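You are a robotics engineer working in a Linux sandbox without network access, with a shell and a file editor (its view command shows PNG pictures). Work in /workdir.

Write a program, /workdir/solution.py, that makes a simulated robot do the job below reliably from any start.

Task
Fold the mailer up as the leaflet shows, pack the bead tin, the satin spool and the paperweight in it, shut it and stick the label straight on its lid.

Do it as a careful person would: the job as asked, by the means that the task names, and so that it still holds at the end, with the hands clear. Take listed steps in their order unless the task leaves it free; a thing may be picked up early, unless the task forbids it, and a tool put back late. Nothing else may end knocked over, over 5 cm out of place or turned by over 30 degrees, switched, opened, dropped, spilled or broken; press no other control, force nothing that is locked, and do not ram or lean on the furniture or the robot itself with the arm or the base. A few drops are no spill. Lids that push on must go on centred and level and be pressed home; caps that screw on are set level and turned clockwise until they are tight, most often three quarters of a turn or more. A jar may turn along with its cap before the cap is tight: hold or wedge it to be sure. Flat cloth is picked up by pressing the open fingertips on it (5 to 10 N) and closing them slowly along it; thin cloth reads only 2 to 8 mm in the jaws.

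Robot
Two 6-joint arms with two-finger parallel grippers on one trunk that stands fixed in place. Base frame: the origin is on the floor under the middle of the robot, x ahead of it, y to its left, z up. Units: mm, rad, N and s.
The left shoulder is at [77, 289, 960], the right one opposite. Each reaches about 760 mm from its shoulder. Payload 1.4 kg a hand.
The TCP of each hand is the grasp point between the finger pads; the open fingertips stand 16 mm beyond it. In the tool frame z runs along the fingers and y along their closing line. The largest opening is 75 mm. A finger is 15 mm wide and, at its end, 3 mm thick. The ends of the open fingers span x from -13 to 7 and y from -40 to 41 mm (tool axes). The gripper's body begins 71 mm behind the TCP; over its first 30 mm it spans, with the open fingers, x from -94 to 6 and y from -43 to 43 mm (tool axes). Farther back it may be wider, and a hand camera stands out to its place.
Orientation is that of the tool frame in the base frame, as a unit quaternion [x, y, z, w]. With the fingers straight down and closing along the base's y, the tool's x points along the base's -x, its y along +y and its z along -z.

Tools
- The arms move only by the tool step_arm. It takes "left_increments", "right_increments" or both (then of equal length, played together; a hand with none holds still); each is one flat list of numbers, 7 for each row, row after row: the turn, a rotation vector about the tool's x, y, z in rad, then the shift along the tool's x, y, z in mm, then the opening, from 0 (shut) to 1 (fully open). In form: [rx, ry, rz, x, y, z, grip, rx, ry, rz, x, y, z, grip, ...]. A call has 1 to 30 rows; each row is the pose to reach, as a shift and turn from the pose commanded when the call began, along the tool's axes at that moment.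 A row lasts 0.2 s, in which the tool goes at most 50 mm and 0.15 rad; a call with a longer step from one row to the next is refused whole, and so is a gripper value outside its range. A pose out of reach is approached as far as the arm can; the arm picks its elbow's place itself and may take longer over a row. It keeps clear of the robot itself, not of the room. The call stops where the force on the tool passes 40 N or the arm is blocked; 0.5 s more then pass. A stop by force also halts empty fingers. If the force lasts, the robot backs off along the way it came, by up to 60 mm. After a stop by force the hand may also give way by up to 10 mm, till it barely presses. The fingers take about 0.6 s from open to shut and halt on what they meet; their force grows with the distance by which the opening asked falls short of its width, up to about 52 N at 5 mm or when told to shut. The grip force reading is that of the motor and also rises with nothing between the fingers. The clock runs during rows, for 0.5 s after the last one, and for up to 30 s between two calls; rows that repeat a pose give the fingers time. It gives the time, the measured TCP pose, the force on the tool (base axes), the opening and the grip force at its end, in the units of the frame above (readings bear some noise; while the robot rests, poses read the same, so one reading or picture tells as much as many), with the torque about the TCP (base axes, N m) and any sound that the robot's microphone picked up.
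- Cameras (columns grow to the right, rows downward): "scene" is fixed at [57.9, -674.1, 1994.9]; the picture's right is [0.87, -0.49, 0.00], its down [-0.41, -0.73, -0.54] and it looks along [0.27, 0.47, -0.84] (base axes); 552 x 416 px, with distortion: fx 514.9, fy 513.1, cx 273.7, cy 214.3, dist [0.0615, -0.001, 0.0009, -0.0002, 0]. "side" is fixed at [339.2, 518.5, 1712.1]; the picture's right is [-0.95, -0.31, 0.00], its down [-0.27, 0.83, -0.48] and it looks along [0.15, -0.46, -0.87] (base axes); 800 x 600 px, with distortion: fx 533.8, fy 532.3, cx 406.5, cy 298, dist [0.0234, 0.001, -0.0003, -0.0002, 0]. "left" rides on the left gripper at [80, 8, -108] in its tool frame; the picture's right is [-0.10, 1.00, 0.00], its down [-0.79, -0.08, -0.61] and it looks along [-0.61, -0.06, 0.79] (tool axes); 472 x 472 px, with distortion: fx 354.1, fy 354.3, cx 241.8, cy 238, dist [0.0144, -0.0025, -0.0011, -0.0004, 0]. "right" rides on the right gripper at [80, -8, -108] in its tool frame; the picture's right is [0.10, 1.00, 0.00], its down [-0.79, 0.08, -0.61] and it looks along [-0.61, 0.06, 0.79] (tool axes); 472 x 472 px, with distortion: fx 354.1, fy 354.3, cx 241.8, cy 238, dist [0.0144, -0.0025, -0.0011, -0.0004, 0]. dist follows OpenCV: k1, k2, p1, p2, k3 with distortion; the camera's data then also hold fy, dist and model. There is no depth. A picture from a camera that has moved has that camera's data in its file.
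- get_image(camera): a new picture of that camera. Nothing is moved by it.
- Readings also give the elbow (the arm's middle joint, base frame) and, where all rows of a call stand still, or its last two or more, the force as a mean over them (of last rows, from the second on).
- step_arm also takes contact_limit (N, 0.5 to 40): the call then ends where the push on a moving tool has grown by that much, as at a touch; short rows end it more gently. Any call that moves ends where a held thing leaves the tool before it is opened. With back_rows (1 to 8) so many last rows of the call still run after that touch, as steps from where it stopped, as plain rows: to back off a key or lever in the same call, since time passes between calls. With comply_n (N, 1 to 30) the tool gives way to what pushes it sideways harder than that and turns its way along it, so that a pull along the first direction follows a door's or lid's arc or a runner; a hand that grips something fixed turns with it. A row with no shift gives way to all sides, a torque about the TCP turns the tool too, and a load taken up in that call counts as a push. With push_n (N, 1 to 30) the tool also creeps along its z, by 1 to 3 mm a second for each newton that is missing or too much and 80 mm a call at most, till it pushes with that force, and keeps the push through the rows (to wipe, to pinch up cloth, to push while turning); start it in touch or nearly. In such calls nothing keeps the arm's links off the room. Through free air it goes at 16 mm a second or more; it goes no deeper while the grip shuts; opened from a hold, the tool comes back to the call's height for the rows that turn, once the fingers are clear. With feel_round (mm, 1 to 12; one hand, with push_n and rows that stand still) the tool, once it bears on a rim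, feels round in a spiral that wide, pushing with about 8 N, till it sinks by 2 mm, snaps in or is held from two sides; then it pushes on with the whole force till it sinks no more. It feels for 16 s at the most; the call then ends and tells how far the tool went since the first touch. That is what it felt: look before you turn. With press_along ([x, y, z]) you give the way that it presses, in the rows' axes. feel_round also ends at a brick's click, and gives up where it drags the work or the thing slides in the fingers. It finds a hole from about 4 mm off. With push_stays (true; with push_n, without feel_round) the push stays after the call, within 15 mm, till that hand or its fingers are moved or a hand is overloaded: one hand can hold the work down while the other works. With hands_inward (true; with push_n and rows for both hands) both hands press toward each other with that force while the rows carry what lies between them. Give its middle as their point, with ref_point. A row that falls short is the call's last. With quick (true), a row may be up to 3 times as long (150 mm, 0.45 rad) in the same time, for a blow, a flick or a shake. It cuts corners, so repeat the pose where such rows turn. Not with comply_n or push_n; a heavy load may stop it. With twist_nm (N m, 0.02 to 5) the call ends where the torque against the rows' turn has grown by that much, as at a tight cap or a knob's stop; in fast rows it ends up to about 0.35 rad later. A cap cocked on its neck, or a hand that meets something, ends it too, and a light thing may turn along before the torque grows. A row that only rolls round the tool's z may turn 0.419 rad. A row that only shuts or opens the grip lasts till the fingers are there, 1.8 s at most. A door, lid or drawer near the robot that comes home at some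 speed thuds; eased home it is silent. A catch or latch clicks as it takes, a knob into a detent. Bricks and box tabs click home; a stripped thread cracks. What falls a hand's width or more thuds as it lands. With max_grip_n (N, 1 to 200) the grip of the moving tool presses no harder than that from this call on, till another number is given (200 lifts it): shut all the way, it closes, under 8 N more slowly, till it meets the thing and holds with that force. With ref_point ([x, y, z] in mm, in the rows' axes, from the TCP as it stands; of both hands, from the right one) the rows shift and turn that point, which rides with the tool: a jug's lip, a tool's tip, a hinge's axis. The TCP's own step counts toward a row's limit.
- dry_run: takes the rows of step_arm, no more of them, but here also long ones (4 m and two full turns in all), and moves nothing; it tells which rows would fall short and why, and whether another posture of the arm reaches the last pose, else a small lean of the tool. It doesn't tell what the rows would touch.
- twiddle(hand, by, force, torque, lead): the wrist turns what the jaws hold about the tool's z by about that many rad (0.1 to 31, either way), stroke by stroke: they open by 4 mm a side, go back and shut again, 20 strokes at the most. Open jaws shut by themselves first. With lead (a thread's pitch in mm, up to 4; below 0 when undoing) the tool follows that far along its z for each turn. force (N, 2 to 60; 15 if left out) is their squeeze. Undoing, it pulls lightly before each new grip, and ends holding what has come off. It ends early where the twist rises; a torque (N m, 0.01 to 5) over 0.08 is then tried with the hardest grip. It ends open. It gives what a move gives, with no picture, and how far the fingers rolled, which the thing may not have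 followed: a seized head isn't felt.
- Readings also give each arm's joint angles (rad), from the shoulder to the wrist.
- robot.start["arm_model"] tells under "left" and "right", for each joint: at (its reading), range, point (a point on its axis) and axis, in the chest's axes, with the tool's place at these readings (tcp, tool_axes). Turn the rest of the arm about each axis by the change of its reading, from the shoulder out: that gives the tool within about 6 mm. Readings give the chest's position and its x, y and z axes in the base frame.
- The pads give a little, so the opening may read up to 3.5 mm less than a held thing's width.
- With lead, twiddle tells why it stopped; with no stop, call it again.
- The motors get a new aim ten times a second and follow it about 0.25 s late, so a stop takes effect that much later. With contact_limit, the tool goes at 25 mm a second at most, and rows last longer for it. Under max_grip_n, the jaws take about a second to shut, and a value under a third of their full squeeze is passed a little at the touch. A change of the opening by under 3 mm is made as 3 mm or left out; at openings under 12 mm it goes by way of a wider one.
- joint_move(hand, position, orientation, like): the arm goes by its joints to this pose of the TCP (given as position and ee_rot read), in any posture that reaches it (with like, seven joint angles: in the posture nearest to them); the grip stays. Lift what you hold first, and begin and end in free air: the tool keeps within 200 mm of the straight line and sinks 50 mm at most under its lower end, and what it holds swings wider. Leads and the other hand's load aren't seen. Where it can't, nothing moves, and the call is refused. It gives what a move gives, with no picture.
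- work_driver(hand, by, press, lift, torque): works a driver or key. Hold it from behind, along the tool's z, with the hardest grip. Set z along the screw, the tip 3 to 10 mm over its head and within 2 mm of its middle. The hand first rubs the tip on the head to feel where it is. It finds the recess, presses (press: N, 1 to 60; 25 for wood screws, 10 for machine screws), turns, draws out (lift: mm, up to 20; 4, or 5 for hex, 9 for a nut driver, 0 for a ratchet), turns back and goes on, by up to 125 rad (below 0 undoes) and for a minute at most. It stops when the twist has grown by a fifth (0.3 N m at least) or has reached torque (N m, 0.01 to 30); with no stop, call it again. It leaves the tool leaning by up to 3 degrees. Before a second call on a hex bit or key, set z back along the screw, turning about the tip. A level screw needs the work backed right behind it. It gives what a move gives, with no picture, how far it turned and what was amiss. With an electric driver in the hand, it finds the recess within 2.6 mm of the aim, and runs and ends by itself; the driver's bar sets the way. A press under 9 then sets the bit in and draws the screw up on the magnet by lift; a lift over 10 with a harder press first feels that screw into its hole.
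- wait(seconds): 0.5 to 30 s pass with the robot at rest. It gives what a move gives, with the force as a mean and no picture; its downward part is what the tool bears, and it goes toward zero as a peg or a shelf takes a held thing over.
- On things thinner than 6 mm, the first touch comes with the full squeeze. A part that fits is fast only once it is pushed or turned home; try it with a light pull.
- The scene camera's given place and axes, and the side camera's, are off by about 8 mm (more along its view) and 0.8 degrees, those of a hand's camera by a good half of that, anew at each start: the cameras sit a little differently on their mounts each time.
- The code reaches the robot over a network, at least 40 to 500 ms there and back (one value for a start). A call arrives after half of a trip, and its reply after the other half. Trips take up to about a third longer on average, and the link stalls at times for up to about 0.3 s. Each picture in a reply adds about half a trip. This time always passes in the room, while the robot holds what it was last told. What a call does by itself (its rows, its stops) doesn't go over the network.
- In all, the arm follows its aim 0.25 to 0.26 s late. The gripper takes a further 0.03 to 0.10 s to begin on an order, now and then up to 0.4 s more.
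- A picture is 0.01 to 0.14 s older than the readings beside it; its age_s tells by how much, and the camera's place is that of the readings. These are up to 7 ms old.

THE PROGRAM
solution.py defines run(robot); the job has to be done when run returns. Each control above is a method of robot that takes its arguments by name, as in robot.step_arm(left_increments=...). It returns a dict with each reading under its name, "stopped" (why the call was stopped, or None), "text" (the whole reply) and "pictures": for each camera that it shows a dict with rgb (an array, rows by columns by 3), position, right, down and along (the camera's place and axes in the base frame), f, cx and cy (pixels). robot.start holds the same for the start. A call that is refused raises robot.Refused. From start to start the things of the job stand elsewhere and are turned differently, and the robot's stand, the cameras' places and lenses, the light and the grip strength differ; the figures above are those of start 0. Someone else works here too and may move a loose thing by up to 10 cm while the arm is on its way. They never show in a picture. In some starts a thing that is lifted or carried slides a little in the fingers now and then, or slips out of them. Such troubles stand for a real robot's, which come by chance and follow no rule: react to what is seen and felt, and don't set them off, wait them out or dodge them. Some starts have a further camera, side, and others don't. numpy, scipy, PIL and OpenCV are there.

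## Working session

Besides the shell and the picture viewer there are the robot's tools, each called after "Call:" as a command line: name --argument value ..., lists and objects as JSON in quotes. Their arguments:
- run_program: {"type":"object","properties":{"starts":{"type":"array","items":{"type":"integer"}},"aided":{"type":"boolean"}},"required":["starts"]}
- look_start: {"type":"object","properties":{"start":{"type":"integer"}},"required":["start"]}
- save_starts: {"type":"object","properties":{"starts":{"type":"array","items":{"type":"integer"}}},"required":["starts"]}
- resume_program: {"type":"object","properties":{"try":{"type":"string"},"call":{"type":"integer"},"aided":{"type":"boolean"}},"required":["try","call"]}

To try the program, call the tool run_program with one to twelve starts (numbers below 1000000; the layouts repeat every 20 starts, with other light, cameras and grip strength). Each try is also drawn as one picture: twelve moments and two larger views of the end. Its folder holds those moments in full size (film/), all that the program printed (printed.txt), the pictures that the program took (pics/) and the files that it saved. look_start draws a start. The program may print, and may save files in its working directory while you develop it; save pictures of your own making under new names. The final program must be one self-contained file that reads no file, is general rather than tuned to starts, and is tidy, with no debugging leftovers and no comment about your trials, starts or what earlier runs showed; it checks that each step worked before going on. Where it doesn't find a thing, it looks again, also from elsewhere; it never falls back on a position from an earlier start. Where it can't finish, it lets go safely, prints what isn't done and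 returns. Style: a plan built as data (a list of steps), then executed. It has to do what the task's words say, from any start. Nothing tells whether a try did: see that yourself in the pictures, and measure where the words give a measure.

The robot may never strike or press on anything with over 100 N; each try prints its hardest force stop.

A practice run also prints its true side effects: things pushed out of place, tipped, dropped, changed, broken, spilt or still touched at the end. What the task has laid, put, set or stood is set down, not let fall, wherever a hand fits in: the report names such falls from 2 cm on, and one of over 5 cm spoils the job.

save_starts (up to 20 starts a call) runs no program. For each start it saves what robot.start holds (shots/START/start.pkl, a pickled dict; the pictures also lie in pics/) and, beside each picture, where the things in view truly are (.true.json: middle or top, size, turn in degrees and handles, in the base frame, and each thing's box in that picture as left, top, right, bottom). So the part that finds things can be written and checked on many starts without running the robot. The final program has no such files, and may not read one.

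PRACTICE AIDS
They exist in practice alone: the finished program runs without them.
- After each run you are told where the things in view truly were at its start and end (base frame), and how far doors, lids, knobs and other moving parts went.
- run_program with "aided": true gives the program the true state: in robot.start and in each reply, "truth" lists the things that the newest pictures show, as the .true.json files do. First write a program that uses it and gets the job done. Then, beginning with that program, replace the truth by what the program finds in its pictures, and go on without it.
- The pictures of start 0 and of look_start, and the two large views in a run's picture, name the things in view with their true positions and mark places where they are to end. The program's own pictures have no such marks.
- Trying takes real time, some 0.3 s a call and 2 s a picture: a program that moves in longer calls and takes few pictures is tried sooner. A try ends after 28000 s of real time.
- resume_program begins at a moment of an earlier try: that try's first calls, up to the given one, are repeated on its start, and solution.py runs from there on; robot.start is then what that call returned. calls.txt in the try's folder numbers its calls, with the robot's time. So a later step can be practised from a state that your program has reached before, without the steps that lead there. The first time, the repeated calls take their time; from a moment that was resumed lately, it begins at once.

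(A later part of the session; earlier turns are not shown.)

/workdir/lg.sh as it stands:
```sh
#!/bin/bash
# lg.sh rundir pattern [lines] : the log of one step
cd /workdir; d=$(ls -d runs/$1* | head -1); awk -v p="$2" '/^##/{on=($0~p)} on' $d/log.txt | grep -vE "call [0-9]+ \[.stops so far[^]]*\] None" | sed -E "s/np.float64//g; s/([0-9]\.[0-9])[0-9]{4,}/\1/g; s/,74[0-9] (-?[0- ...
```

```bash
cd /workdir && for s in 81 82; do echo "=== $s"; W=220 ./lg.sh 097_start$s 'crease the right' 60; done
```

```text
=== 81
## crease the right side 0 call 84
 pin left [15. 40. 2.2] 32.0 [-0.3 -1. 0. ] [0. 0. -1.] twist 0.37 (74, 'back wall')
 stroke ['right inner wall'] ((-0.3), 2) ((-0.3), 'board') [(0, 'board', 2), (-8, 'stand', 0), (-20, 'stand', 1)]
 option [312.6 89.6] -10 16.3
 pin left [15. 40. 2.2] 32.0 [-0.5 -0.9 0. ] [0. 0. -1.] twist 0.37 (74, 'back wall')
 stroke ['right inner wall'] ((12.8), 0) ((12.8), 'board') [(13, 'board', 0), (10, 'board', 2), (3, 'stand', 1)]
 option [337. 110.] -10 3.2
 shift [337. 110.] -10 slide 0
 state 
 pin left [15. 40. 2.2] 32.0 [-0.5 -0.9 0. ] [0. 0. -1.] twist 0.38 (74, 'back wall')
 stroke ['right inner wall'] ((10.7), 0) ((10.7), 'board') [(11, 'board', 0), (8, 'board', 2), (1, 'stand', 1)]
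106 pin l at[17.2 39.9 3.3] err[2.2 -0.1 1.1] felt[-0.2 0.1 -16.5] op32.0 | M347,107 -8 
108 caught r at[6. -176.8 37.9] err[6. 26.9 11.4] felt[0.1 -1.2 1.9] op24.3 | M347,107 -8 
111 caught r at[6. -177.6 38.6] err[6. 26.2 12.1] felt[0.2 -0.3 0.7] op24.3 | M347,107 -8 
114 caught r at[0. -204.3 28.7] err[0. -0.6 2.3] felt[0.2 6.3 -1.8] op24.6 | M347,108 -8 Riw=6.8 Rwt=7.1 Row=4.2
115 brisk r at[3.5 -163.6 61.2] err[3.5 10.6 2.1] felt[-0.2 0. 1.2] op24.3 | M347,108 -8 Riw=0.1 Rwt=-0.1 Row=0.4
116 [77] r at[0.6 -151.6 63.2] err[0.6 8.4 -0.8] felt[0. -0.6 0.8] op24.3 | M347,108 -8 
117 off | M347,108 -8 
 state 
## crease the right side 1 call 125
 pin left [15. 40. 2.2] 32.0 [-0.5 -0.9 0. ] [0. 0. -1.] twist 0.36 (74, 'back wall')
 stroke ['right inner wall'] ((13.6), 0) ((13.6), 'board') [(14, 'board', 0), (10, 'board', 2), (4, 'stand', 1)]
 option [333.7 107. ] -10 2.3
128 pin l at[16.1 38.9 3.6] err[1.1 -1.1 1.4] felt[0. 0.5 -16. ] op32.3 | M347,108 -8 
130 caught r at[0.2 -203.5 28.3] err[0.2 -0.3 2.3] felt[0.2 5.8 -1.4] op25.0 | M347,108 -8 Riw=7.0 Rwt=7.3 Row=4.4
131 brisk r at[5. -161.8 61.2] err[5. 11.5 2.9] felt[-0.5 0.7 -0.1] op24.5 | M347,108 -8 Riw=-0.5 Rwt=-0.5 Row=0.5
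132 [77] r at[2.2 -149.7 62. ] err[2.2 9.5 -1.2] felt[-0.2 -0.2 -0. ] op24.5 | M347,108 -8 
133 off | M347,108 -8 
 state 
## crease the right side 2 call 142
 pin left [-15. 40. 2.2] 32.0 [-0. -1. 0.] [0. 0. -1.] twist 0.38 (74, 'floor')
 stroke ['right inner wall'] ((9.7), 0) ((9.7), 'board') [(10, 'board', 0), (8, 'board', 2), (0, 'stand', 1)]
 option [337. 110.] -10 6.3
146 pin l at[-14.2 39.6 3.7] err[0.8 -0.4 1.5] felt[-0.2 0.5 -15. ] op32.2 | M347,108 -8 
148 caught r at[6.4 -179. 41.2] err[6.4 24.9 13.3] felt[-0.1 -0.7 0.5] op24.0 | M347,108 -8 
151 caught r at[6.9 -184.2 40.1] err[6.9 19.7 12.2] felt[0.2 1.1 0.7] op24.0 | M347,108 -8 Riw=0.4
154 caught r at[1.2 -199.7 31.7] err[1.2 4.2 3.8] felt[0.1 5.6 -2. ] op24.0 | M347,108 -8 
155 brisk r at[3.8 -163.2 66.8] err[3.8 11. 6.4] felt[-0.1 1.2 -1.7] op24.0 | M347,108 -8 
156 [77] r at[0.6 -155. 64.9] err[0.6 5.1 -0.5] felt[-0. 0.5 -0.4] op24.0 | M347,108 -8 
157 off | M347,108 -8 
 state 
STOP could not crease the right side
=== 82
## crease the right side 0 call 89
 pin left [15. 40. 2.2] 32.0 [-0.3 -1. 0. ] [0. 0. -1.] twist 0.38 (69, 'stand')
 stroke ['right inner wall'] ((15.3), 2) ((15.3), 'board') [(15, 'board', 2), (9, 'board', 0), (2, 'board', 1)]
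 option [284.2 166.4] 10 0.7
92 pin l at[15.9 39.4 4.3] err[0.9 -0.6 2.1] felt[0.4 0.4 -15.9] op32.4 | M299,158 11 
94 caught r at[10.6 -205. 28. ] err[-1.4 -1.2 1.8] felt[0.5 6.1 -1.3] op24.6 | M299,158 11 Row=4.6 Rwt=6.6 Riw=6.3
95 brisk r at[12. -162.2 59.5] err[-0. 12.1 0.6] felt[-0.2 -0.1 1. ] op24.3 | M299,158 11 Row=0.1 Rwt=-0.2 Riw=-0.0
96 [77] r at[9.8 -152. 60.9] err[-2.2 8.2 -3.1] felt[0. 0.2 -0.5] op24.3 | M299,158 11 
97 off | M299,158 11 
 state 
## crease the right side 1 call 106
 pin left [15. 40. 2.2] 32.0 [-0.3 -1. 0. ] [0. 0. -1.] twist 0.38 (69, 'stand')
 stroke ['right inner wall'] (16, 2) ((16.9), 'board') [(17, 'board', 2), (10, 'board', 0), (3, 'board', 1)]
 option [284.7 166. ] 10 0
109 pin l at[15.5 40. 4. ] err[0.5 0. 1.8] felt[0.2 0.2 -16.3] op32.1 | M299,158 11 
111 caught r at[10. -204.3 26.8] err[-2. -0.8 2.1] felt[0.5 5.8 -1.9] op24.0 | M299,158 11 Row=3.9 Rwt=7.3 Riw=7.0
112 brisk r at[12.9 -163.6 56.5] err[0.9 10.5 -0.8] felt[-0.1 0.5 1. ] op23.4 | M299,158 11 Row=0.6 Rwt=-0.6 Riw=-0.6
113 [77] r at[10.9 -151. 58.9] err[-1.1 9. -3.5] felt[-0. 0.3 -0. ] op23.4 | M299,158 11 
114 off | M299,158 11 
 state 
## crease the right side 2 call 123
 pin left [15. 40. 2.2] 0 [-0.9 0.5 0. ] [0. 0. -1.] twist 0.38 (74, 'back wall')
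 stroke ['right inner wall'] ((13.6), 2) ((13.6), 'stand') [(14, 'stand', 2), (2, 'stand', 0), (-10, 'stand', 1)]
 option [327. 200.] -10 2.3
 shift [327. 200.] -10 slide 0
 state 
 pin left [15. 40. 2.2] 32.0 [-0.3 -1. 0. ] [0. 0. -1.] twist 0.38 (74, 'back wall')
 stroke ['right inner wall'] (16, 2) ((19.4), 'board') [(19, 'board', 2), (11, 'stand', 0), (-1, 'stand', 1)]
145 pin l at[16.5 40.6 4.1] err[1.5 0.6 1.9] felt[0. -0. -17.1] op31.5 | M333,188 -6 
147 caught r at[16.9 -177.4 41.5] err[4.9 26.7 14.6] felt[0.2 0. -0. ] op23.7 | M333,188 -5 
150 caught r at[15.2 -177.2 42. ] err[3.2 26.8 15.1] felt[0.3 -0.6 1. ] op23.7 | M333,188 -5 
153 caught r at[16.5 -177.2 41.2] err[4.5 26.8 14.2] felt[0.2 -0.5 0.9] op23.7 | M333,188 -5 
156 caught r at[18.1 -185.6 40.6] err[6.1 18.5 13.6] felt[0.1 2. 0.1] op23.7 | M333,188 -5 
159 caught r at[13.4 -184.7 39.4] err[1.4 19.3 12.4] felt[0.6 1.1 1.2] op23.7 | M333,188 -5 
!! crease the right side the card's edge keeps slipping off the finger
 state 
STOP could not crease the right side
```

```bash
cd /workdir && for s in 69 79; do echo "=== $s"; tail -25 runs/097_start$s/log.txt | cut -c1-200; done; for s in 48 69 79 80 85 87; do echo "=== $s"; X='^ (look|lag|slide|state|pin|stroke|option)' W=170 ./lg.sh 097_start$s 'crease the right' 16; done
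```

```text
=== 69
110 [77] r at[-12.5 -166.5  61.4] err[-0.5 -7.5 -2. ] felt[0.  3.7 -1.9] op24.1 | M413,211,741 -7 t0 Row=-0.0 Rwt=52.1
111 [77] r at[-12.1 -157.4  58.7] err[-0.4 -3.7 -6. ] felt[-0.1 2.4 -0.3] op24.1 | M413,211,741 -7 t0 Row=4.4 Rwt=56.1 Riw=14.5
112 off | M413,211,741 -7 t0 Row=0.7 Rwt=26.9 Riw=4.3
  state Riw=36
  look 3 call 121 box [404.1 209.8] -8 cpu 22 35:41
## crease the left side 0 call 121
  stroke ['left inner wall'] (-inf,) () [(-30, 'feeder', 0), (-30, 'feeder', 1)]
  option [404.1 209.8] -8 inf
   pin right [ 15.  -40.    4.2] 0 [-0.8  0.5 -0.3] [ 0.3  0.  -1. ] twist 0.38 (67, 'floor')
  stroke ['left inner wall'] (np.float64(3.933465774511461), 1) (np.float64(3.933465774511461), 'feeder') [(4, 'feeder', 1), (-11, 'feeder', 0)]
  option [380. 180.] -20 12.1
File "solution.py", line 2419, in experiment
    try: j.work([Step(f'crease the {side} side', lambda job, tries: job.rolled(side) >= 25 - 2 * tries, partial(Job.start_side, side=side), [HERE, *SQUARE[side]], 15, tries=3)])
         ~~~~~~^^^^^^^^^^^^^^^^^^^^^^^^^^^^^^^^^^^^^^^^^^^^^^^^^^^^^^^^^^^^^^^^^^^^^^^^^^^^^^^^^^^^^^^^^^^^^^^^^^^^^^^^^^^^^^^^^^^^^^^^^^^^^^^^^^^^^^^^^^^^^^^^^^^^^^^^^^^^^^^^^^
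  File "solution.py", line 2100, in work
    self.attempt(step)
    ~~~~~~~~~~~~^^^^^^
  File "solution.py", line 2084, in attempt
    if self.near(place) or not self.shift(place):
                               ~~~~~~~~~~^^^^^^^
  File "solution.py", line 1369, in shift
    LOG(' shift', target.p[:2], round(target.yaw), way and way.__name__, round(cost))
                                                                         ~~~~~^^^^^^
OverflowError: cannot convert float infinity to integer

=== 79
96 [77] r at[ 0.6 -161.1  66.9] err[1.4 -6.1 3.6] felt[0.3 4.2 -4.5] op23.8 | M303,193,741 33 t0 Rwt=41.6 Riw=31.9
97 [77] r at[ 0.5 -160.9  66.6] err[1.7 -6.4 5.3] felt[0.4 4.4 -5. ] op23.8 | M303,193,741 33 t0 
98 off | M303,193,741 33 t0 Rwt=15.7 Riw=11.0
  state Rwt=13 Riw=13
  look 2 call 107 box [280.3 193.9] 32 cpu 18 35:10
## crease the left side 0 call 107
  stroke ['left inner wall'] (-inf,) () [(-52, 'trunk', 1), (-94, 'trunk', 0)]
  option [280.3 193.9] 32 inf
   pin right [ 15.  -40.    4.1] 0 [-0.  -1.  -0.3] [ 0.   0.3 -1. ] twist 0.37 (60, 'stand')
  stroke ['left inner wall'] (16, 1) (np.float64(22.42513999750536), 'feeder') [(22, 'feeder', 1), (-15, 'feeder', 0)]
  option [310. 240.] -20 0
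File "solution.py", line 2419, in experiment
    try: j.work([Step(f'crease the {side} side', lambda job, tries: job.rolled(side) >= 25 - 2 * tries, partial(Job.start_side, side=side), [HERE, *SQUARE[side]], 15, tries=3)])
         ~~~~~~^^^^^^^^^^^^^^^^^^^^^^^^^^^^^^^^^^^^^^^^^^^^^^^^^^^^^^^^^^^^^^^^^^^^^^^^^^^^^^^^^^^^^^^^^^^^^^^^^^^^^^^^^^^^^^^^^^^^^^^^^^^^^^^^^^^^^^^^^^^^^^^^^^^^^^^^^^^^^^^^^^
  File "solution.py", line 2100, in work
    self.attempt(step)
    ~~~~~~~~~~~~^^^^^^
  File "solution.py", line 2084, in attempt
    if self.near(place) or not self.shift(place):
                               ~~~~~~~~~~^^^^^^^
  File "solution.py", line 1369, in shift
    LOG(' shift', target.p[:2], round(target.yaw), way and way.__name__, round(cost))
                                                                         ~~~~~^^^^^^
OverflowError: cannot convert float infinity to integer

=== 48
## crease the right side 0 call 81
 shift [347. 170.] -10 slide 0
 shift [347. 170.] -10 slide 8
125 pin l at[-14.1 39.5 2.7] err[0.9 -0.5 0.5] felt[-0.5 0.2 -15.1] op32.1 | M338,144 -7 
127 caught r at[-1.4 -204. 28.9] err[-1.4 -0.3 2.4] felt[0.4 5.8 -1.3] op24.2 | M338,144 -7 Row=4.2 Rwt=7.1 Riw=6.7
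128 brisk r at[4.2 -162.7 60.8] err[4.2 11.4 1.7] felt[-0.4 0. 1.1] op23.8 | M338,144 -7 Row=0.6 Rwt=-0.5 Riw=-0.4
129 [77] r at[1.8 -153.2 63.5] err[1.8 6.9 -0.6] felt[-0.2 0.4 -0.7] op23.8 | M338,144 -7 
130 off | M338,144 -7 
## crease the right side 1 call 139
142 pin l at[16.1 40.4 2.1] err[1.1 0.4 -0.1] felt[-0.4 0. -15.6] op59.6 | M338,144 -7 
144 caught r at[-1.6 -202.9 29.2] err[-1.6 0.5 3.9] felt[0.5 5.6 -1.9] op24.6 | M338,144 -7 Row=4.2 Rwt=7.6 Riw=7.2
145 brisk r at[-1.7 -184.2 56. ] err[-1.7 -10.4 -1.9] felt[0.1 5.6 -2.8] op24.5 | M338,144 -7 Row=3.2 Rwt=27.1 Riw=17.3
146 [77] r at[-1.4 -170. 63. ] err[-1.4 -10.3 0. ] felt[0.1 5.1 -4.1] op24.5 | M338,144 -7 Row=-0.0 Rwt=44.7
147 [77] r at[-1.5 -161.9 66.6] err[-2.5 -9.4 3.7] felt[0.3 5.2 -5.3] op24.5 | M338,144 -7 Rwt=51.9 Riw=18.4
148 [77] r at[-1.4 -159.9 67.2] err[-3.4 -8.9 6.8] felt[0.4 5.4 -6.4] op24.5 | M338,144 -7 Riw=19.5
149 [77] r at[-1.7 -158.3 67.5] err[-4.7 -7.4 10.1] felt[0.5 5.4 -7.3] op24.5 | M338,144 -7 Rwt=53.5
=== 69
## crease the right side 0 call 87
90 pin l at[-13.9 40.2 3. ] err[1.1 0.2 0.8] felt[-0.2 0.5 -15. ] | M413,211 -7 
92 caught r at[-12.5 -204.8 29.9] err[-0.5 -1. 3.7] felt[0.1 6.2 -1.9] op24.4 | M413,211 -7 Row=5.1 Rwt=6.5 Riw=6.2
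93 brisk r at[-11.3 -162.7 59.3] err[0.7 11.5 0.5] felt[-0.3 0.1 0.4] op24.1 | M413,211 -7 Row=0.6 Rwt=0.0 Riw=0.1
94 [77] r at[-13.3 -152.8 60.4] err[-1.3 7.4 -3.5] felt[-0.1 -0.1 0.5] op24.1 | M413,211 -7 
95 off | M413,211 -7 
## crease the right side 1 call 103
106 pin l at[-12.5 40.2 2.9] err[2.5 0.2 0.7] felt[-0.2 0. -16.8] | M413,211 -7 
108 caught r at[-12.8 -204.2 29.6] err[-0.8 -1.1 3.2] felt[-0. 5.9 -2.5] op24.3 | M413,211 -7 Row=6.3 Rwt=6.9 Riw=6.4
109 brisk r at[-12.8 -184. 56. ] err[-0.8 -10.8 -2.5] felt[0.1 5.3 -2.2] op24.2 | M413,211 -7 Row=3.6 Rwt=30.4 Riw=16.3
110 [77] r at[-12.5 -166.5 61.4] err[-0.5 -7.5 -2. ] felt[0. 3.7 -1.9] op24.1 | M413,211 -7 Row=-0.0 Rwt=52.1
111 [77] r at[-12.1 -157.4 58.7] err[-0.4 -3.7 -6. ] felt[-0.1 2.4 -0.3] op24.1 | M413,211 -7 Row=4.4 Rwt=56.1 Riw=14.5
112 off | M413,211 -7 Row=0.7 Rwt=26.9 Riw=4.3
=== 79
## crease the right side 0 call 87
91 pin l at[16.5 39.7 3.4] err[1.5 -0.3 1.2] felt[-0.1 -0.2 -17.3] op32.1 | M303,193 33 
93 caught r at[0.7 -203.6 31.4] err[0.7 0.3 5.3] felt[0.1 5.3 -0.7] op24.1 | M303,193 33 Row=4.8 Rwt=7.7 Riw=7.3
94 brisk r at[0.6 -179.7 57.8] err[0.6 -5.3 -1.1] felt[-0.1 4.3 -1.3] op24.0 | M303,193 33 Row=-0.0 Rwt=33.4 Riw=21.8
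95 [77] r at[1.1 -168. 65. ] err[1.1 -7.7 1. ] felt[0.1 4.2 -3. ] op24.0 | M303,193 33 Rwt=40.2 Riw=26.5
96 [77] r at[0.6 -161.1 66.9] err[1.4 -6.1 3.6] felt[0.3 4.2 -4.5] op23.8 | M303,193 33 Rwt=41.6 Riw=31.9
97 [77] r at[0.5 -160.9 66.6] err[1.7 -6.4 5.3] felt[0.4 4.4 -5. ] op23.8 | M303,193 33 
98 off | M303,193 33 Rwt=15.7 Riw=11.0
=== 80
## crease the right side 0 call 84
87 pin l at[-11.8 40.2 3.9] err[3.2 0.2 1.7] felt[-0.5 -0.1 -17.1] op32.5 | M403,73 19 
89 caught r at[-2. -205. 28.2] err[-2. -1.4 1. ] felt[0.8 5.8 -1.4] op24.3 | M403,73 19 Row=5.3 Rwt=6.2 Riw=5.8
90 brisk r at[-1.1 -179.5 57.6] err[-1.1 -5.6 -2. ] felt[0.2 4.5 -1.9] op24.3 | M403,73 19 Row=-0.0 Rwt=34.3 Riw=21.4
91 [77] r at[-1. -165.8 65.1] err[-1. -6.1 0.5] felt[0.4 4.2 -3.7] op24.3 | M403,73 19 Rwt=45.2 Riw=23.9
92 [77] r at[-0.5 -162.9 66.7] err[-1.2 -7.4 2.5] felt[0.5 4.4 -3.9] op24.3 | M403,73 19 Rwt=47.1
93 [77] r at[-0.5 -157.3 68.2] err[-1.5 -4.1 5.5] felt[0.8 3.9 -4.8] op24.2 | M403,73 19 Rwt=49.8 Riw=27.6
94 off | M403,73 19 Rwt=21.9 Riw=9.2
=== 85
## crease the right side 0 call 84
 shift [397. 60.] -10 slide 0
109 pin l at[-12.8 39.6 5.4] err[2.2 -0.4 3.2] felt[0. 0.4 -15.5] op31.7 | M411,58 -4 
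111 caught r at[-1.5 -204.3 28.8] err[-1.5 -0.8 0.9] felt[0.1 5.5 -0.3] op24.5 | M411,58 -4 Riw=6.4 Row=4.0 Rwt=6.7
112 brisk r at[-1.4 -181.4 57. ] err[-1.4 -7.7 -3.2] felt[0.2 5.2 -2.5] op24.5 | M411,58 -4 Riw=22.4 Row=-0.0 Rwt=30.3
113 [77] r at[-1. -166.4 66.1] err[-1. -6.8 0.9] felt[0.4 4.8 -4.6] op24.3 | M411,58 -4 Riw=33.0 Rwt=35.4
114 [77] r at[-1.3 -161.6 67.9] err[-2. -6.8 3.3] felt[0.7 5. -5.5] op24.3 | M411,58 -4 Riw=37.7
115 [77] r at[-1.3 -157.3 68.7] err[-3. -3.9 6. ] felt[0.9 4.5 -5.8] op24.3 | M411,58 -4 Riw=43.0 Rwt=34.3
116 off | M411,58 -4 Riw=18.5 Rwt=16.0
=== 87
## crease the right side 0 call 85
88 pin l at[16.5 40.2 5.1] err[1.5 0.2 2.9] felt[0.3 -0.1 -17.6] op32.3 | M324,187 12 
90 caught r at[-1.5 -204.4 28.5] err[-1.5 -0.6 2.1] felt[0.5 5.8 -1.3] op24.8 | M324,187 12 Riw=6.1 Rwt=6.3 Row=4.6
91 brisk r at[-1.7 -161.6 59. ] err[-1.7 12.6 0. ] felt[0.2 0.5 -0.2] op24.2 | M324,187 12 Riw=-0.0 Rwt=-0.2 Row=0.1
92 [77] r at[-3.6 -150.9 59.7] err[-3.6 9.2 -4.4] felt[-0.1 -0.1 0.3] op24.2 | M324,187 12 
93 off | M324,187 12 
## crease the right side 1 call 101
104 pin l at[17.2 40.8 4.9] err[2.2 0.8 2.7] felt[-0. -0.3 -17.5] op59.9 | M324,187 12 
106 caught r at[-1.7 -204.4 27.3] err[-1.7 -1. 2.2] felt[0.5 5.7 -1.1] op24.0 | M324,187 12 Riw=6.1 Rwt=6.4 Row=4.8
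107 brisk r at[-1.6 -179.5 57.1] err[-1.6 -5.7 -0.6] felt[0.4 4.4 -2.3] op23.8 | M324,187 12 Riw=18.2 Rwt=36.5 Row=-0.0
108 [77] r at[-1.4 -168.3 64. ] err[-1.4 -8.6 1.3] felt[0.5 4.9 -4.5] op23.8 | M324,187 12 Rwt=47.3
109 [77] r at[-1.6 -160.6 67.1] err[-2.6 -7. 5.3] felt[0.9 4.8 -5.6] op23.8 | M324,187 12 Rwt=53.7
110 [77] r at[-1.4 -160.3 67. ] err[-3.5 -7.3 8.3] felt[1.1 5. -6.5] op23.8 | M324,187 12 
111 [77] r at[-1.4 -158.9 67.2] err[-4.5 -6.3 11.5] felt[1.3 5.2 -7.5] op23.8 | M324,187 12 Riw=20.1
112 off | M324,187 12 Riw=7.1 Rwt=25.3
```

```bash
cd /workdir && ls runs/096_start48 | head -20; ls runs/096_start48/*.py; grep -n -A14 'def lift_keys' runs/096_start48/*.py | cut -c1-200; grep -n -A8 'def start_side' runs/096_start48/*.py | cut -c1-220; for s in 64 92 48 82; do echo "=== $s"; X='^ (look|lag|slide|state|pin|option)|^[0-9]+ pin' W=150 ./lg.sh 096_start$s 'crease the' 30; done
```

```text
calls.txt
ck_1.pkl
ck_10.pkl
ck_11.pkl
ck_12.pkl
ck_13.pkl
ck_14.pkl
ck_15.pkl
ck_16.pkl
ck_17.pkl
ck_18.pkl
ck_19.pkl
ck_2.pkl
ck_20.pkl
ck_21.pkl
ck_22.pkl
ck_23.pkl
ck_24.pkl
ck_25.pkl
ck_26.pkl
runs/096_start48/solution.py
1644:    def lift_keys(self, name, along, length, R, peak):
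1645-        """Catch a flat panel's far edge with a fingertip, lift it till it takes a set, and let it down again."""
1646-        key, lift = partial(self.catch_key, name, along, length, R), strength(name) / length
1647-        keys = [key(0, 5, 30), key(0, 5, 5), key(0, 5), key(0, 5, 0, 0, 4), key(0, 0, 0, 11, 4), key(0, 0, 0, 11, 4)]
1648-        for a in np.arange(0, peak + 1, 7):
1649-            keys.append(key(a, 0, 0, np.interp(a, (0, 7, 30, 60), (9, 8, 5.5, 2.5)), 0, lift * min(1, a / 14)))
1650-            keys[-1].holds, keys[-1].brisk, keys[-1].peak = a == 21, 21 < a < peak - 7, a == peak
1651-        rest = rest_after(peak)
1652-        return keys + [key(a, 0, 0, 2) for a in np.linspace(peak, rest, 4)[1:]] + [key(rest), key(rest, 7)]
1653-
1654-    def around(self, keys, away):
1655-        """A stroke with its way in from above and its way out."""
1656-        return [keys[0].shifted(away + 30 * Z), keys[0].shifted(away), *keys, keys[-1].shifted(away), keys[-1].shifted(away + 30 * Z)]
1657-
1658-    def astride(self, name, spot, R, angles, opening=0.0, force=(0, 0, 0)):
1756:    def start_side(self, side):
1757-        """Catch a side flap's far edge and crease its inner wall."""
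1758-        s, inner = 1 if side == "left" else -1, side + " inner wall"
1759-        lean = (17, 11, 21)[self.tries[f"crease the {side} side"] % 3]
1760-        strokes = [self.lift_keys(inner, along, 61.4, turn(Y, lean) @ hand(-90 * s), 77) for along in (0, -12, 12, -24, 24)]
1761-        return self.stroke([(getattr(self, side), keys + [keys[-1].backed(45)]) for keys in strokes], [inner], self.flap_spots(), 16)
1762-
1763-    def roll_keys(self, side, x, pitch):
1764-        """Push a side flap up and over with the inner finger, and bring it down towards the outer one. A flap that has been
=== 64
## crease the right side 0 call 452
 stroke ['right inner wall'] ((7.3), 0) ((10.4), 'board') [(10, 'board', 0), (10, 'right lid wing', 3), (9, 'right lid wing', 1), (9, 'right lid wing'
457 caught r at[0.1 -203.8 29. ] err[0.1 -0.2 2.4] felt[0.2 7.3 -1.9] op24.1 | M370,154 7 Riw=9.1 Rwt=9.3 Row=2.2
458 brisk r at[0.7 -179.7 59.5] err[0.7 -5.7 0.4] felt[0.3 4.5 -2.4] op23.7 | M370,154 7 Riw=16.3 Rwt=36.7 Row=1.0
459 [77] r at[0.9 -164.4 67.6] err[0.9 -4.5 3.4] felt[0.2 3.8 -3.1] op23.7 | M370,154 7 Rwt=52.0 Row=-0.0
460 [77] r at[0.8 -158.8 69.1] err[1.5 -1.9 7.3] felt[0.7 3.8 -4.2] op23.7 | M370,154 7 Rwt=57.0
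461 off | M370,154 7 Riw=4.8 Rwt=26.3
 off aim right [-4.2 11.2 -15. 7.6 0.1 -4.5]
## crease the left side 0 call 584
 stroke ['left inner wall'] ((-10.3), 2) ((-10.3), 'feeder') [(-10, 'feeder', 2), (-10, 'feeder', 4), (-11, 'feeder', 0), (-14, 'feeder', 1), (-16, 'f
 stroke ['left inner wall'] ((9.0), 2) ((12.2), 'left lid wing') [(12, 'left lid wing', 2), (10, 'left lid wing', 1), (9, 'left lid wing', 3), (9, 'le
 best_key 0.0 left [-56.1 -0. 42. ] [0. 1. 0. 1. -0. 0.1 0.1 0. -1. ]
 shift [380. 60.] -20 drag 0
590 dragged l at[-65.5 -51.9 41.8] err[-1.2 2.1 -1.5] felt[0.4 -0.3 -0. ] op2.2 | M372,76 -20 
 stroke ['left inner wall'] ((11.3), 1) ((11.3), 'left lid wing') [(13, 'left lid wing', 2), (11, 'left lid wing', 1), (10, 'left lid wing', 3), (10, 
603 caught l at[11.1 206. 22.8] err[-0.9 2.2 -3.9] felt[-0.2 -6.6 1.6] op24.1 | M372,76 -20 Low=3.7 Lwt=5.3 Liw=4.9
604 brisk l at[11. 180.6 56.3] err[-1. 6.3 -3.1] felt[0.2 -4. -0.6] op24.1 | M372,76 -20 Low=0.8 Lwt=35.9 Liw=17.4
605 [77] l at[10.8 165.3 63.4] err[-1.2 5. -1.1] felt[0.4 -3.6 -2.3] op24.1 | M372,76 -20 Lwt=51.8
606 [77] l at[11.3 156.7 62.3] err[-1.6 -0. -2.9] felt[0.1 -2.6 -1.1] op24.1 | M372,76 -20 Low=7.1 Liw=14.5
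607 off | M372,76 -20 Lwt=24.8 Liw=5.4
=== 92
## crease the right side 0 call 414
 stroke ['right inner wall'] ((3.4), 0) ((12.0), 'board') [(12, 'board', 0), (12, 'right lid wing', 4), (11, 'board', 3), (10, 'right lid wing', 1), (
419 caught r at[-2.5 -204.2 27.7] err[-2.5 -0.3 1.6] felt[0.5 7.1 -1.4] op24.2 | M420,117 -13 Row=2.6 Riw=7.7 Rwt=7.9
420 brisk r at[-2.8 -184.8 56.3] err[-2.8 -10.2 -2.5] felt[0.4 5.1 -1.5] op24.0 | M420,117 -13 Riw=18.4 Rwt=27.2
421 [77] r at[-2.8 -168.5 65.3] err[-2.8 -8. 1.4] felt[0.3 4.5 -3.6] op24.0 | M420,117 -13 Row=-0.0 Riw=20.2 Rwt=44.7
422 [77] r at[-2.8 -161.2 68. ] err[-4.8 -6.3 4.9] felt[0.6 4.3 -4.3] op24.0 | M420,117 -13 Riw=22.6 Rwt=49.6
423 [77] r at[-3.2 -155.6 69.8] err[-7.1 -1.2 9.6] felt[1. 4.4 -5.6] op24.0 | M420,117 -13 Riw=24.7 Rwt=52.6
424 off | M421,117 -13 Riw=9.2 Rwt=23.5
## crease the left side 0 call 532
 stroke ['left inner wall'] ((0.5), 4) ((0.5), 'feeder') [(1, 'feeder', 4), (-2, 'feeder', 2), (-4, 'feeder', 0), (-6, 'feeder', 1), (-8, 'feeder', 3)
 stroke ['left inner wall'] ((9.3), 2) ((11.7), 'left lid wing') [(12, 'left lid wing', 2), (10, 'left lid wing', 1), (9, 'left lid wing', 3), (9, 'le
 best_key 0.0 left [-56.4 -0. 42. ] [0. 1. 0. 1. -0. 0.1 0.1 0. -1. ]
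 shift [380. 60.] -20 drag 0
538 dragged l at[-66.1 34.3 40.9] err[-1.3 3.2 -0.1] felt[0.4 -0.4 0. ] op2.5 | M379,62 -20 fw=88.2
 off aim left [0.8 -12.2 1.2 5. -0.4 2. ]
 stroke ['left inner wall'] ((10.5), 1) ((10.5), 'left lid wing') [(12, 'left lid wing', 2), (11, 'left lid wing', 1), (10, 'left lid wing', 3), (9, '
551 caught l at[10.6 205.1 24.9] err[-1.4 1.3 -2.4] felt[-0. -6.6 1. ] op24.8 | M379,62 -21 Low=2.6 Lwt=7.2 Liw=7.0
552 brisk l at[10.4 178.2 57.8] err[-1.6 4. -2.2] felt[0.6 -3.5 -1. ] op24.2 | M379,62 -21 Low=-0.0 Lwt=40.3 Liw=16.9
553 [77] l at[11. 161.5 65. ] err[-1. 1.3 -0. ] felt[0.4 -2.9 -2.5] op24.2 | M379,62 -21 Low=1.8 Lwt=55.1 Liw=15.4
554 off | M379,62 -21 Lwt=24.7 Liw=4.7
=== 48
## crease the right side 0 call 462
 stroke ['right inner wall'] ((14.8), 0) ((18.4), 'right lid wing') [(18, 'right lid wing', 0), (26, 'board', 1), (21, 'board', 3), (16, 'right lid wi
467 caught r at[-1. -204. 26.5] err[-1. -0.5 -0.6] felt[0.1 6.7 -0.3] op24.1 | M388,123 16 Row=2.9 Rwt=7.5 Riw=7.2
468 brisk r at[-1.1 -178.8 59. ] err[-1.1 -5.1 -0.4] felt[0.3 3.9 -1.1] op23.9 | M388,123 16 Row=0.7 Rwt=36.3 Riw=18.6
469 [77] r at[-3.9 -152. 60. ] err[-3.9 7.6 -4.4] felt[-0. 0.5 0.9] op23.7 | M388,123 16 Rwt=12.7 Riw=2.9
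470 off | M388,123 16 
## crease the right side 1 call 478
 stroke ['right inner wall'] ((15.9), 1) ((19.4), 'right lid wing') [(19, 'right lid wing', 1), (29, 'board', 3), (9, 'right lid wing', 0), (0, 'right
484 caught r at[-12.3 -198.4 34.2] err[-0.3 0.9 1.4] felt[0.2 6.5 -2.4] op24.4 | M388,123 16 Rwt=20.8 Riw=8.6
485 brisk r at[-13.1 -150.3 57.5] err[-1.1 15. -3.1] felt[-0.3 -0.2 0.3] op23.9 | M388,123 16 Rwt=14.5 Riw=4.9
486 [77] r at[-13.9 -138.7 58.5] err[-1.9 11.9 -5.1] felt[-0.1 -0.1 0.2] op23.9 | M388,123 16 
487 off | M388,123 16 
## crease the right side 2 call 497
 stroke ['right inner wall'] (16, 1) ((23.3), 'right lid wing') [(23, 'right lid wing', 1), (34, 'right lid wing', 3), (14, 'right lid wing', 0), (9, 
 best_key 0.1 left [-60. -0. 41.7] [0. 1. 0. 1. -0. 0.1 0.1 0. -1. ]
 shift [397. 190.] -10 drag 0
503 dragged l at[-44. 66.4 41.7] err[-0.5 -0.5 0.3] felt[0.5 -0.1 -1.7] op2.7 | M385,164 -9 bw=73.2
 stroke ['right inner wall'] (16, 1) ((18.5), 'right lid wing') [(19, 'right lid wing', 1), (29, 'right lid wing', 3), (10, 'right lid wing', 0), (10,
516 caught r at[-10.8 -179.5 42.3] err[1.2 18.9 5.1] felt[0.3 2.8 -0.2] op23.9 | M385,164 -9 Row=4.8 Rwt=33.1 Riw=14.3
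519 caught r at[-10.8 -180.1 44.8] err[1.2 18.3 7.6] felt[0.3 3.3 -1.4] op23.9 | M385,164 -9 Row=3.1 Rwt=34.9
522 caught r at[-10.5 -179.6 43.2] err[1.5 18.8 6. ] felt[0.2 2.8 -0.5] op23.9 | M385,164 -9 Row=5.5 Rwt=32.8
525 caught r at[-11.4 -180.3 43.7] err[0.6 18.1 6.4] felt[0.4 3.2 -1. ] op23.9 | M385,164 -9 Row=2.0 Rwt=35.6 Riw=15.3
528 caught r at[-12. -180.3 43.9] err[-0. 18.1 6.6] felt[0.5 3.3 -1.2] op23.9 | M385,164 -9 
!! crease the right side the card's edge keeps slipping off the finger
## crease the right side 3 call 540
 stroke ['right inner wall'] (16, 1) ((16.5), 'right lid wing') [(17, 'right lid wing', 1), (27, 'right lid wing', 3), (7, 'right lid wing', 0), (5, '
545 caught r at[-11.3 -180.4 44.9] err[0.7 17.6 8. ] felt[0.4 3.8 -2.2] op24.4 | M385,160 -9 Row=3.7
548 caught r at[-10.3 -181.7 42.8] err[1.7 16.3 5.9] felt[0.2 3.8 -1.4] op24.5 | M384,161 -9 Row=2.2
551 caught r at[-10.3 -180.7 43.3] err[1.7 17.3 6.4] felt[0.2 3.7 -1.9] op24.5 | M384,161 -9 
554 caught r at[-10.6 -179.4 44.2] err[1.4 18.5 7.2] felt[0.3 3.5 -2. ] op24.5 | M384,161 -9 Rwt=36.6
=== 82
## crease the right side 0 call 446
 stroke ['right inner wall'] ((10.8), 2) ((10.8), 'right lid wing') [(15, 'right lid wing', 3), (11, 'right lid wing', 2), (10, 'right lid wing', 0), 
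451 caught r at[10.4 -204.4 28.8] err[-1.6 -0.6 2.5] felt[0.5 7.1 -1.3] op24.6 | M406,141 5 Row=2.6 Rwt=9.1 Riw=9.0
452 brisk r at[8.8 -171. 59.7] err[-3.2 3.1 0.8] felt[0.7 1.8 0.1] op24.0 | M406,141 5 Row=-0.0 Riw=-0.7
453 [77] r at[9.5 -149.8 63. ] err[-2.5 10.2 -0.9] felt[0.2 0.3 -0.3] op24.0 | M406,141 5 
454 off | M406,141 5 
## crease the right side 1 call 462
 stroke ['right inner wall'] ((6.2), 3) ((6.2), 'right lid wing') [(6, 'right lid wing', 3), (0, 'right lid wing', 0), (0, 'right lid wing', 2), (-2, 
468 caught r at[-27.2 -202.9 32.7] err[-3.2 -1.8 2.9] felt[0.7 7.2 -2.7] op24.9 | M406,141 5 Rwt=21.0 Riw=6.9
469 brisk r at[-27.3 -172.7 63.1] err[-3.3 -3.8 3.4] felt[0.8 3.9 -2.9] op24.6 | M406,141 5 Rwt=48.4 Riw=14.9
470 [77] r at[-26.8 -158.7 69.1] err[-2.8 -4.2 5.5] felt[0.8 3.5 -3.2] op24.6 | M406,141 5 Rwt=60.6
471 [77] r at[-26.9 -154.9 69.6] err[-4.9 -3.4 9.9] felt[1.3 3.6 -4.3] op24.6 | M406,141 5 Rwt=64.0
472 [77] r at[-27. -153.2 69.6] err[-7. -2. 14.1] felt[1.6 3.7 -6.4] op24.6 | M406,141 5 
473 [77] r at[-27.5 -151.8 69.6] err[-9.6 0.3 18.3] felt[2. 3.6 -6.9] op24.6 | M406,141 5 Rwt=65.7
474 off | M406,141 5 Rwt=32.4 Riw=3.5
 off aim right [0.6 10. -18.7 10.9 -0.1 -1.2]
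## crease the left side 0 call 606
 stroke ['left inner wall'] ((10.5), 3) ((10.5), 'left lid wing') [(11, 'left lid wing', 3), (9, 'feeder', 1), (-2, 'feeder', 0), (-12, 'feeder', 2), 
611 caught l at[25.2 208.1 24.1] err[1.2 4.2 -2.4] felt[-0.4 -7.3 0.4] op24.6 | M411,183 -9 Low=2.6 Lwt=5.8 Liw=5.7
612 brisk l at[25.2 183.2 57.5] err[1.2 8.7 -1.8] felt[-0.2 -4.4 -1. ] op24.3 | M411,183 -9 Low=-0.0 Lwt=24.1 Liw=28.7
613 [77] l at[25.6 165.8 67.5] err[1.6 5.4 3.1] felt[0.3 -3.5 -3.6] op24.3 | M411,183 -9 Liw=47.2
614 [77] l at[25.4 161.6 68.5] err[2.5 4.9 6.2] felt[-0.1 -3.6 -4.1] op24.3 | M411,183 -9 Lwt=20.6 Liw=54.8
615 [77] l at[25.8 159.8 68.2] err[3.9 3.9 8.8] felt[-0.1 -3.3 -4.7] op24.0 | M411,183 -9 Lwt=19.2 Liw=57.9
616 off | M411,183 -9 Lwt=8.4 Liw=26.3
```

```bash
cd /workdir && for s in 82 64; do echo "=== $s"; X='^ (look|lag|slide|state|pin|option|stroke|best_key|shift)|^[0-9]+ (pin|dragged)' W=150 ./lg.sh 096_start$s 'roll the left side 0' 30; done; cat src/30_blank.py | head -75
```

```text
=== 82
## roll the left side 0 call 624
644 [1, 12] l at[-6.4 217.3 5.3] err[-1.4 1.9 0.5] felt[0.4 -0.3 -0.4] op13.8 | M392,56,742 -19 t1 
648 [40, 28] l at[-6.5 152.6 81.9] err[3.2 -1.1 0.6] felt[-0.5 -1. 0.2] op31.5 | M392,56,742 -19 t1 Low=34.0 Lwt=19.7 Liw=50.4
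652 [91, 34] l at[-13.5 69.5 75.7] err[-1.9 -5.8 -2.5] felt[-0.7 -0.2 -1.7] op62.1 | M392,56,742 -19 t1 Lbe=90.0 Low=90.4 Lwt=22.0 Lfe=90.0 Liw=56.2
656 [91, 66] l at[-8.2 68.4 35.5] err[-2.3 -0.6 -0.8] felt[1. -2.1 -2.9] op44.1 | M392,56 -19 Liw=111.6
 call 659 ['stopped in row 1 (left hand): the held thing left the tool; the commanded pose is now the measured one'] stopped in row 1 (left hand): the
660 [91, 86] l at[-7.9 81.4 30.3] err[1.7 -1. 3.1] felt[1. -2.2 -2.4] op14.7 | M392,56 -19 Lwt=44.5 Liw=125.6
 eased 6.9
663 rock l at[-8.4 84.8 28.9] err[-0.1 0.6 -0.5] felt[-1.1 -0.2 1.5] op9.0 | M392,56 -19 Lwt=60.3 Liw=119.3
664 rock l at[-7.4 83.6 26.1] err[1.1 -1.2 -2.8] felt[-2.7 0.1 0.3] op9.0 | M392,56 -19 
665 rock l at[-8.3 84.1 22.7] err[-1. 0.6 -3.4] felt[-1.8 -0.1 -0.8] op9.0 | M392,56 -19 
666 rock l at[-9.3 84.7 16.5] err[-1. 0.6 -6.3] felt[-3.8 0.1 -0.2] op9.0 | M392,56 -19 
667 rock l at[-9.5 83.8 11.8] err[-0.2 -0.9 -4.7] felt[-3. 0.1 -1.9] op9.0 | M392,56 -19 
670 off | M392,56,744 -19 t3 Lbe=87.4 Low=51.8 Lwt=34.6 fw=89.7 Lfe=88.5 Liw=71.8
 resync [0. 0.1 -0.1]
 resync [-0.2 0.3 -0.1]
=== 64
## roll the left side 0 call 615
621 [1, 11] l at[-10.7 218.3 5.4] err[-1.7 2.5 2.4] felt[0.1 -0.5 -0.3] op13.7 | M373,76,742 -20 t1 
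625 [43, 27] l at[-11.1 149.4 84.8] err[3.8 -0.4 -0.7] felt[-0.9 -1. 0.9] op32.2 | M373,76,743 -20 t1 Low=38.2 Lwt=48.8 Liw=13.1
629 [91, 34] l at[-21.4 71.4 75.7] err[-3.9 -6. -4.5] felt[-1.7 0.4 1.1] op62.9 | M373,76,743 -20 t1 Low=90.4 fw=88.7 Lwt=58.7 Lbe=90.0 Liw=14.6
633 [91, 66] l at[-16.5 67.6 33.3] err[-5.4 -2.6 -4.1] felt[-0. -1.3 -0.6] op44.4 | M373,76,742 -20 t1 Lwt=98.8 Liw=34.1
636 [91, 86] l at[-16.8 79. 30.2] err[-3. -6.7 -0.9] felt[1.1 -0.9 -1.7] op16.6 | M373,76,742 -20 t1 Lwt=77.7 Liw=90.2
 eased 6.1
639 rock l at[-16.3 84.9 29.1] err[0.2 0.9 -0.8] felt[-0.6 -0.2 1.3] op9.2 | M374,76 -20 Lwt=77.9 Liw=102.3
 call 640 ['heard: click, click'] None
640 rock l at[-15.4 85.7 27.5] err[0.9 0.8 -1.6] felt[-1.7 -0.1 -0.7] op9.2 | M374,76,742 -20 t1 fw=88.2 Lwt=80.2 Liw=100.1
643 off | M374,76,743 -20 t1 Liw=99.0


# ---------------------------------------------------------------- the mailer
# Its frame: the origin is under the middle of the floor, x points to the lid, y to the left.

CARD = 2.2
HALF_X, HALF_Y, WALL, LID = 54.0, 88.3, 63.0, 104.5
EAR_Y, WING_Y, ROLL = 84.7, 76.5, 6.7
# Cut edges of the left half of the flat blank, with the card on their right.
CUTS = [[(-106.6, 0), (-108, 5.4), (-112, 9.4), (-117.4, 10.8), (-117.4, 86)],
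        [(-115, 89), (-114, 108.6), (-99.1, 135.1), (-61, 135.1)], [(-55.8, 137), (-55.8, 151)],
        [(-51.6, 160), (-48.6, 219.4), (-41, 219.4)], [(-15, 219.4), (15, 219.4)], [(41, 219.4), (48.6, 219.4), (51.6, 160)],
        [(55.8, 151), (55.8, 137)], [(61, 135.1), (99.1, 135.1), (114, 108.6), (115, 92)],
        [(122.2, 92), (129.4, 103), (138.7, 113), (162.8, 131), (196.1, 131), (214.9, 78.2)],
        [(226, 72.8), (265, 72.5), (278.5, 58), (278.5, 0)]]
SLOTS = [[(x, 79.9), (x + 21.1, 79.9), (x + 21.1, 83.5), (x, 83.5), (x, 79.9)] for x in (17.7, -38.8)]


def edge_points(lines, spacing=3.0):
    """Points on the top face along these cuts and their mirror images, with the cuts' directions and outward normals."""
    points, along = [], []
    for line in lines:
        for a, b in zip(np.array(line), np.array(line)[1:]):
            n = max(1, int(np.linalg.norm(b - a) / spacing))
            points += [(*(a + (b - a) * (i + 1) / (n + 1)), CARD) for i in range(n)]
            along += [(*unit(b - a), 0)] * n
    return [np.vstack([v, v * vec(1, -1, 1)]) for v in (np.array(points), np.array(along), np.cross(Z, along))]


FLAT_EDGES = edge_points(CUTS + SLOTS)


def flat_edges(camera, blank, reach):
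    """The flat blank's edges that a picture shows: points in the blank's frame, pixels and normals."""
    points, along, outward = FLAT_EDGES
    heights, pixels, normals = camera.steps(camera.pink, blank(points), along @ blank.R.T, outward @ blank.R.T, reach)
    return [values[heights > 0.2] for values in (points, pixels, normals)]


def place_camera(camera, blank, seeds, reaches, spread=(0.04, 8.0)):
    """Move a camera till the flat blank's outline fits its picture: (share of the edges that fit, camera, edges)."""
    def moved(v):
        return camera.at(camera.pose * Pose(v[3:] * spread[1], exp_rot(v[:3] * spread[0])))

    fits = []
    for v in seeds:
        for reach in reaches:
            points, pixels, normals = flat_edges(moved(v), blank, reach)
            fit = least_squares(lambda v: np.r_[((moved(v).project(blank(points)) - pixels) * normals).sum(axis=1),
                                                v * min(1, reach / 12)], v, loss="cauchy", f_scale=reach / 5, max_nfev=6)
            v = fit.x
        good = np.abs(fit.fun[:-6]) < 1.2
        in_view = np.sum(moved(v).sample(camera.free, blank(FLAT_EDGES[0])[None]) > 0)
        fits.append((good.sum() / max(in_view, 120), moved(v), (points[good], pixels[good], normals[good])))
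        if fits[-1][0] > 0.85:
            break
    return max(fits, key=lambda fit: fit[0])


# ---------------------------------------------------------------- calibration

FINGER_ENDS = np.array([(6, -39, -1.0), (6, 39, -1.0)])      # the open fingers' corners that a hand's camera sees


def finger_ends(cameras, mount):
    """The pixels of the open fingers' ends, from what stays dark in all of a hand's pictures."""
    grey = np.percentile([c.rgb.max(axis=2) / np.median(c.rgb[:150].max(axis=2)) for c in cameras], 65, axis=0)
    ends = []
    for u0, v0 in cameras[0].at(mount).project(FINGER_ENDS).round().astype(int):
        window = grey[v0 - 45:v0 + 50, u0 - 40:u0 + 40]
        dark, light = np.percentile(window, 4), np.median(window[:6])
        _, labels, stats, _ = cv2.connectedComponentsWithStats((window < (dark + light) / 2).astype(np.uint8))
        finger = max(set(labels[-1]) - {0}, key=lambda i: stats[i, 4])
        top = stats[finger, 1]
        u = int(round(np.nonzero(labels[top:top + 4] == finger)[1].mean()))
```

```bash
cd /workdir && for s in 69 79 80 81 85 87 93 97; do echo "=== $s"; X='^ (look|lag|slide|state|pin|option|stroke|best_key|shift|off aim)|^[0-9]+ (pin|dragged|\[77)' W=130 ./lg.sh 096_start$s 'crease the' 12 | sed -E 's/err\[[^]]*\] //; s/op[0-9.]+ //; s/M[0-9,]+ -?[0-9]+ //'; done
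```

```text
=== 69
## crease the right side 0 call 432
459 caught r at[-24.5 -207.5 27.3] felt[0. 7.7 -1.4] | Row=2.1 Rwt=8.0 Riw=7.9
460 brisk r at[-24.5 -185.3 57. ] felt[0. 5.4 -2.2] | Row=-0.0 Rwt=27.1 Riw=23.4
463 off | Rwt=8.4 Riw=22.8
=== 79
## crease the right side 0 call 493
498 caught r at[-1.5 -203.9 28.4] felt[0.5 7.1 -1.3] | Row=2.9 Rwt=8.6 Riw=8.3
499 brisk r at[-1.6 -181.4 59.4] felt[0.6 4.4 -1.6] | Rwt=32.3 Riw=16.4
503 off | Rwt=26.8 Riw=4.9
## crease the left side 0 call 628
647 caught l at[24.4 208.7 22.9] felt[-0.3 -7.1 1.2] | Low=2.5 Lwt=6.3 Liw=6.1
648 brisk l at[24.3 184.2 57.2] felt[-0.1 -4.4 -0. ] | Low=-0.0 Lwt=26.2 Liw=26.4
651 off | Lwt=10.2 Liw=24.8
=== 80
## crease the right side 0 call 438
443 caught r at[-1.7 -204.8 26.5] felt[0.3 6.9 -0.7] | Row=1.9 Rwt=9.0 Riw=8.9
444 brisk r at[-1.4 -176.3 58.8] felt[0.4 3.4 -1.5] | Rwt=42.4 Riw=15.4
446 off | Rwt=22.3 Riw=2.6
## crease the left side 0 call 566
586 caught l at[22.9 207.7 26. ] felt[0.1 -7.1 0.5] | Low=0.9 Lwt=8.5 Liw=8.4
587 brisk l at[22.8 183. 58.6] felt[0.1 -4.2 -0.3] | Low=-0.0 Lwt=27.0 Liw=27.2
590 off | Lwt=9.3 Liw=21.2
=== 81
## crease the right side 0 call 555
560 caught r at[23.5 -204.5 30.9] felt[0.4 7.1 -1.6] | Riw=11.9 Rwt=12.0
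561 brisk r at[23.6 -177.6 62.3] felt[0.2 3.5 -1.1] | Riw=16.7 Rwt=41.6
565 off | Riw=5.3 Rwt=27.7
## crease the left side 0 call 672
677 caught l at[24.9 207.2 23.8] felt[0.3 -7.1 0.1] | Low=2.7 Lwt=5.9 Liw=5.8
678 brisk l at[24.9 183.1 57.4] felt[0. -4.3 -1.2] | Low=-0.0 Lwt=27.6 Liw=24.5
681 off | Lwt=11.7 Liw=20.8
=== 85
## crease the right side 0 call 374
379 caught r at[15.1 -185.1 35.7] felt[0.5 2.2 1.1] | 
382 caught r at[10.4 -204.8 29. ] felt[0.3 7.2 -1.8] | Riw=7.2 Row=3.4 Rwt=7.4
383 brisk r at[10.6 -180.5 59.3] felt[0.3 4.2 -1.4] | Riw=18.1 Row=0.2 Rwt=35.6
386 off | Riw=7.8 Rwt=24.3
## crease the left side 0 call 494
512 caught l at[23.8 208.4 25.2] felt[-0.1 -7.3 0.4] | Liw=8.3 Lwt=8.5
513 brisk l at[24. 182.8 59.3] felt[0.2 -4.5 -1.8] | Liw=30.7 Lwt=24.1
516 off | Liw=26.7 Lwt=8.0
=== 87
## crease the right side 0 call 435
440 caught r at[-25.4 -206.6 28.2] felt[0.4 7.5 -1.1] | Riw=10.6 Rwt=10.6
441 brisk r at[-25.5 -180.1 60.4] felt[0.5 4.5 -2.5] | Riw=33.0 Rwt=24.6
444 off | Riw=28.7 Rwt=8.2
=== 93
## crease the right side 0 call 447
452 caught r at[11.9 -204.2 27.7] felt[0.1 7.6 -2.1] | Row=2.4 Rwt=7.9 Riw=7.6
453 brisk r at[11.5 -183.2 57.1] felt[0. 5.1 -2. ] | Row=1.0 Rwt=31.3 Riw=17.4
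457 off | Rwt=24.9 Riw=6.6
## crease the left side 0 call 571
590 caught l at[24.3 208.3 23.7] felt[-0.2 -7.2 0.2] | Liw=8.1 Lwt=8.1
591 brisk l at[24.9 181.6 60. ] felt[-0.1 -4. -1.4] | Liw=33.2 Lwt=22.9
594 off | Liw=24.7 Lwt=6.6
=== 97
## crease the right side 0 call 414
419 caught r at[24.6 -207.1 26.8] felt[0. 7.9 -2.2] | Riw=8.0 Rwt=8.0 Row=1.6
420 brisk r at[24.6 -184.9 57.1] felt[-0.3 5.5 -2.9] | Riw=23.6 Rwt=26.6 Row=-0.0
423 off | Riw=27.8 Rwt=7.9
```

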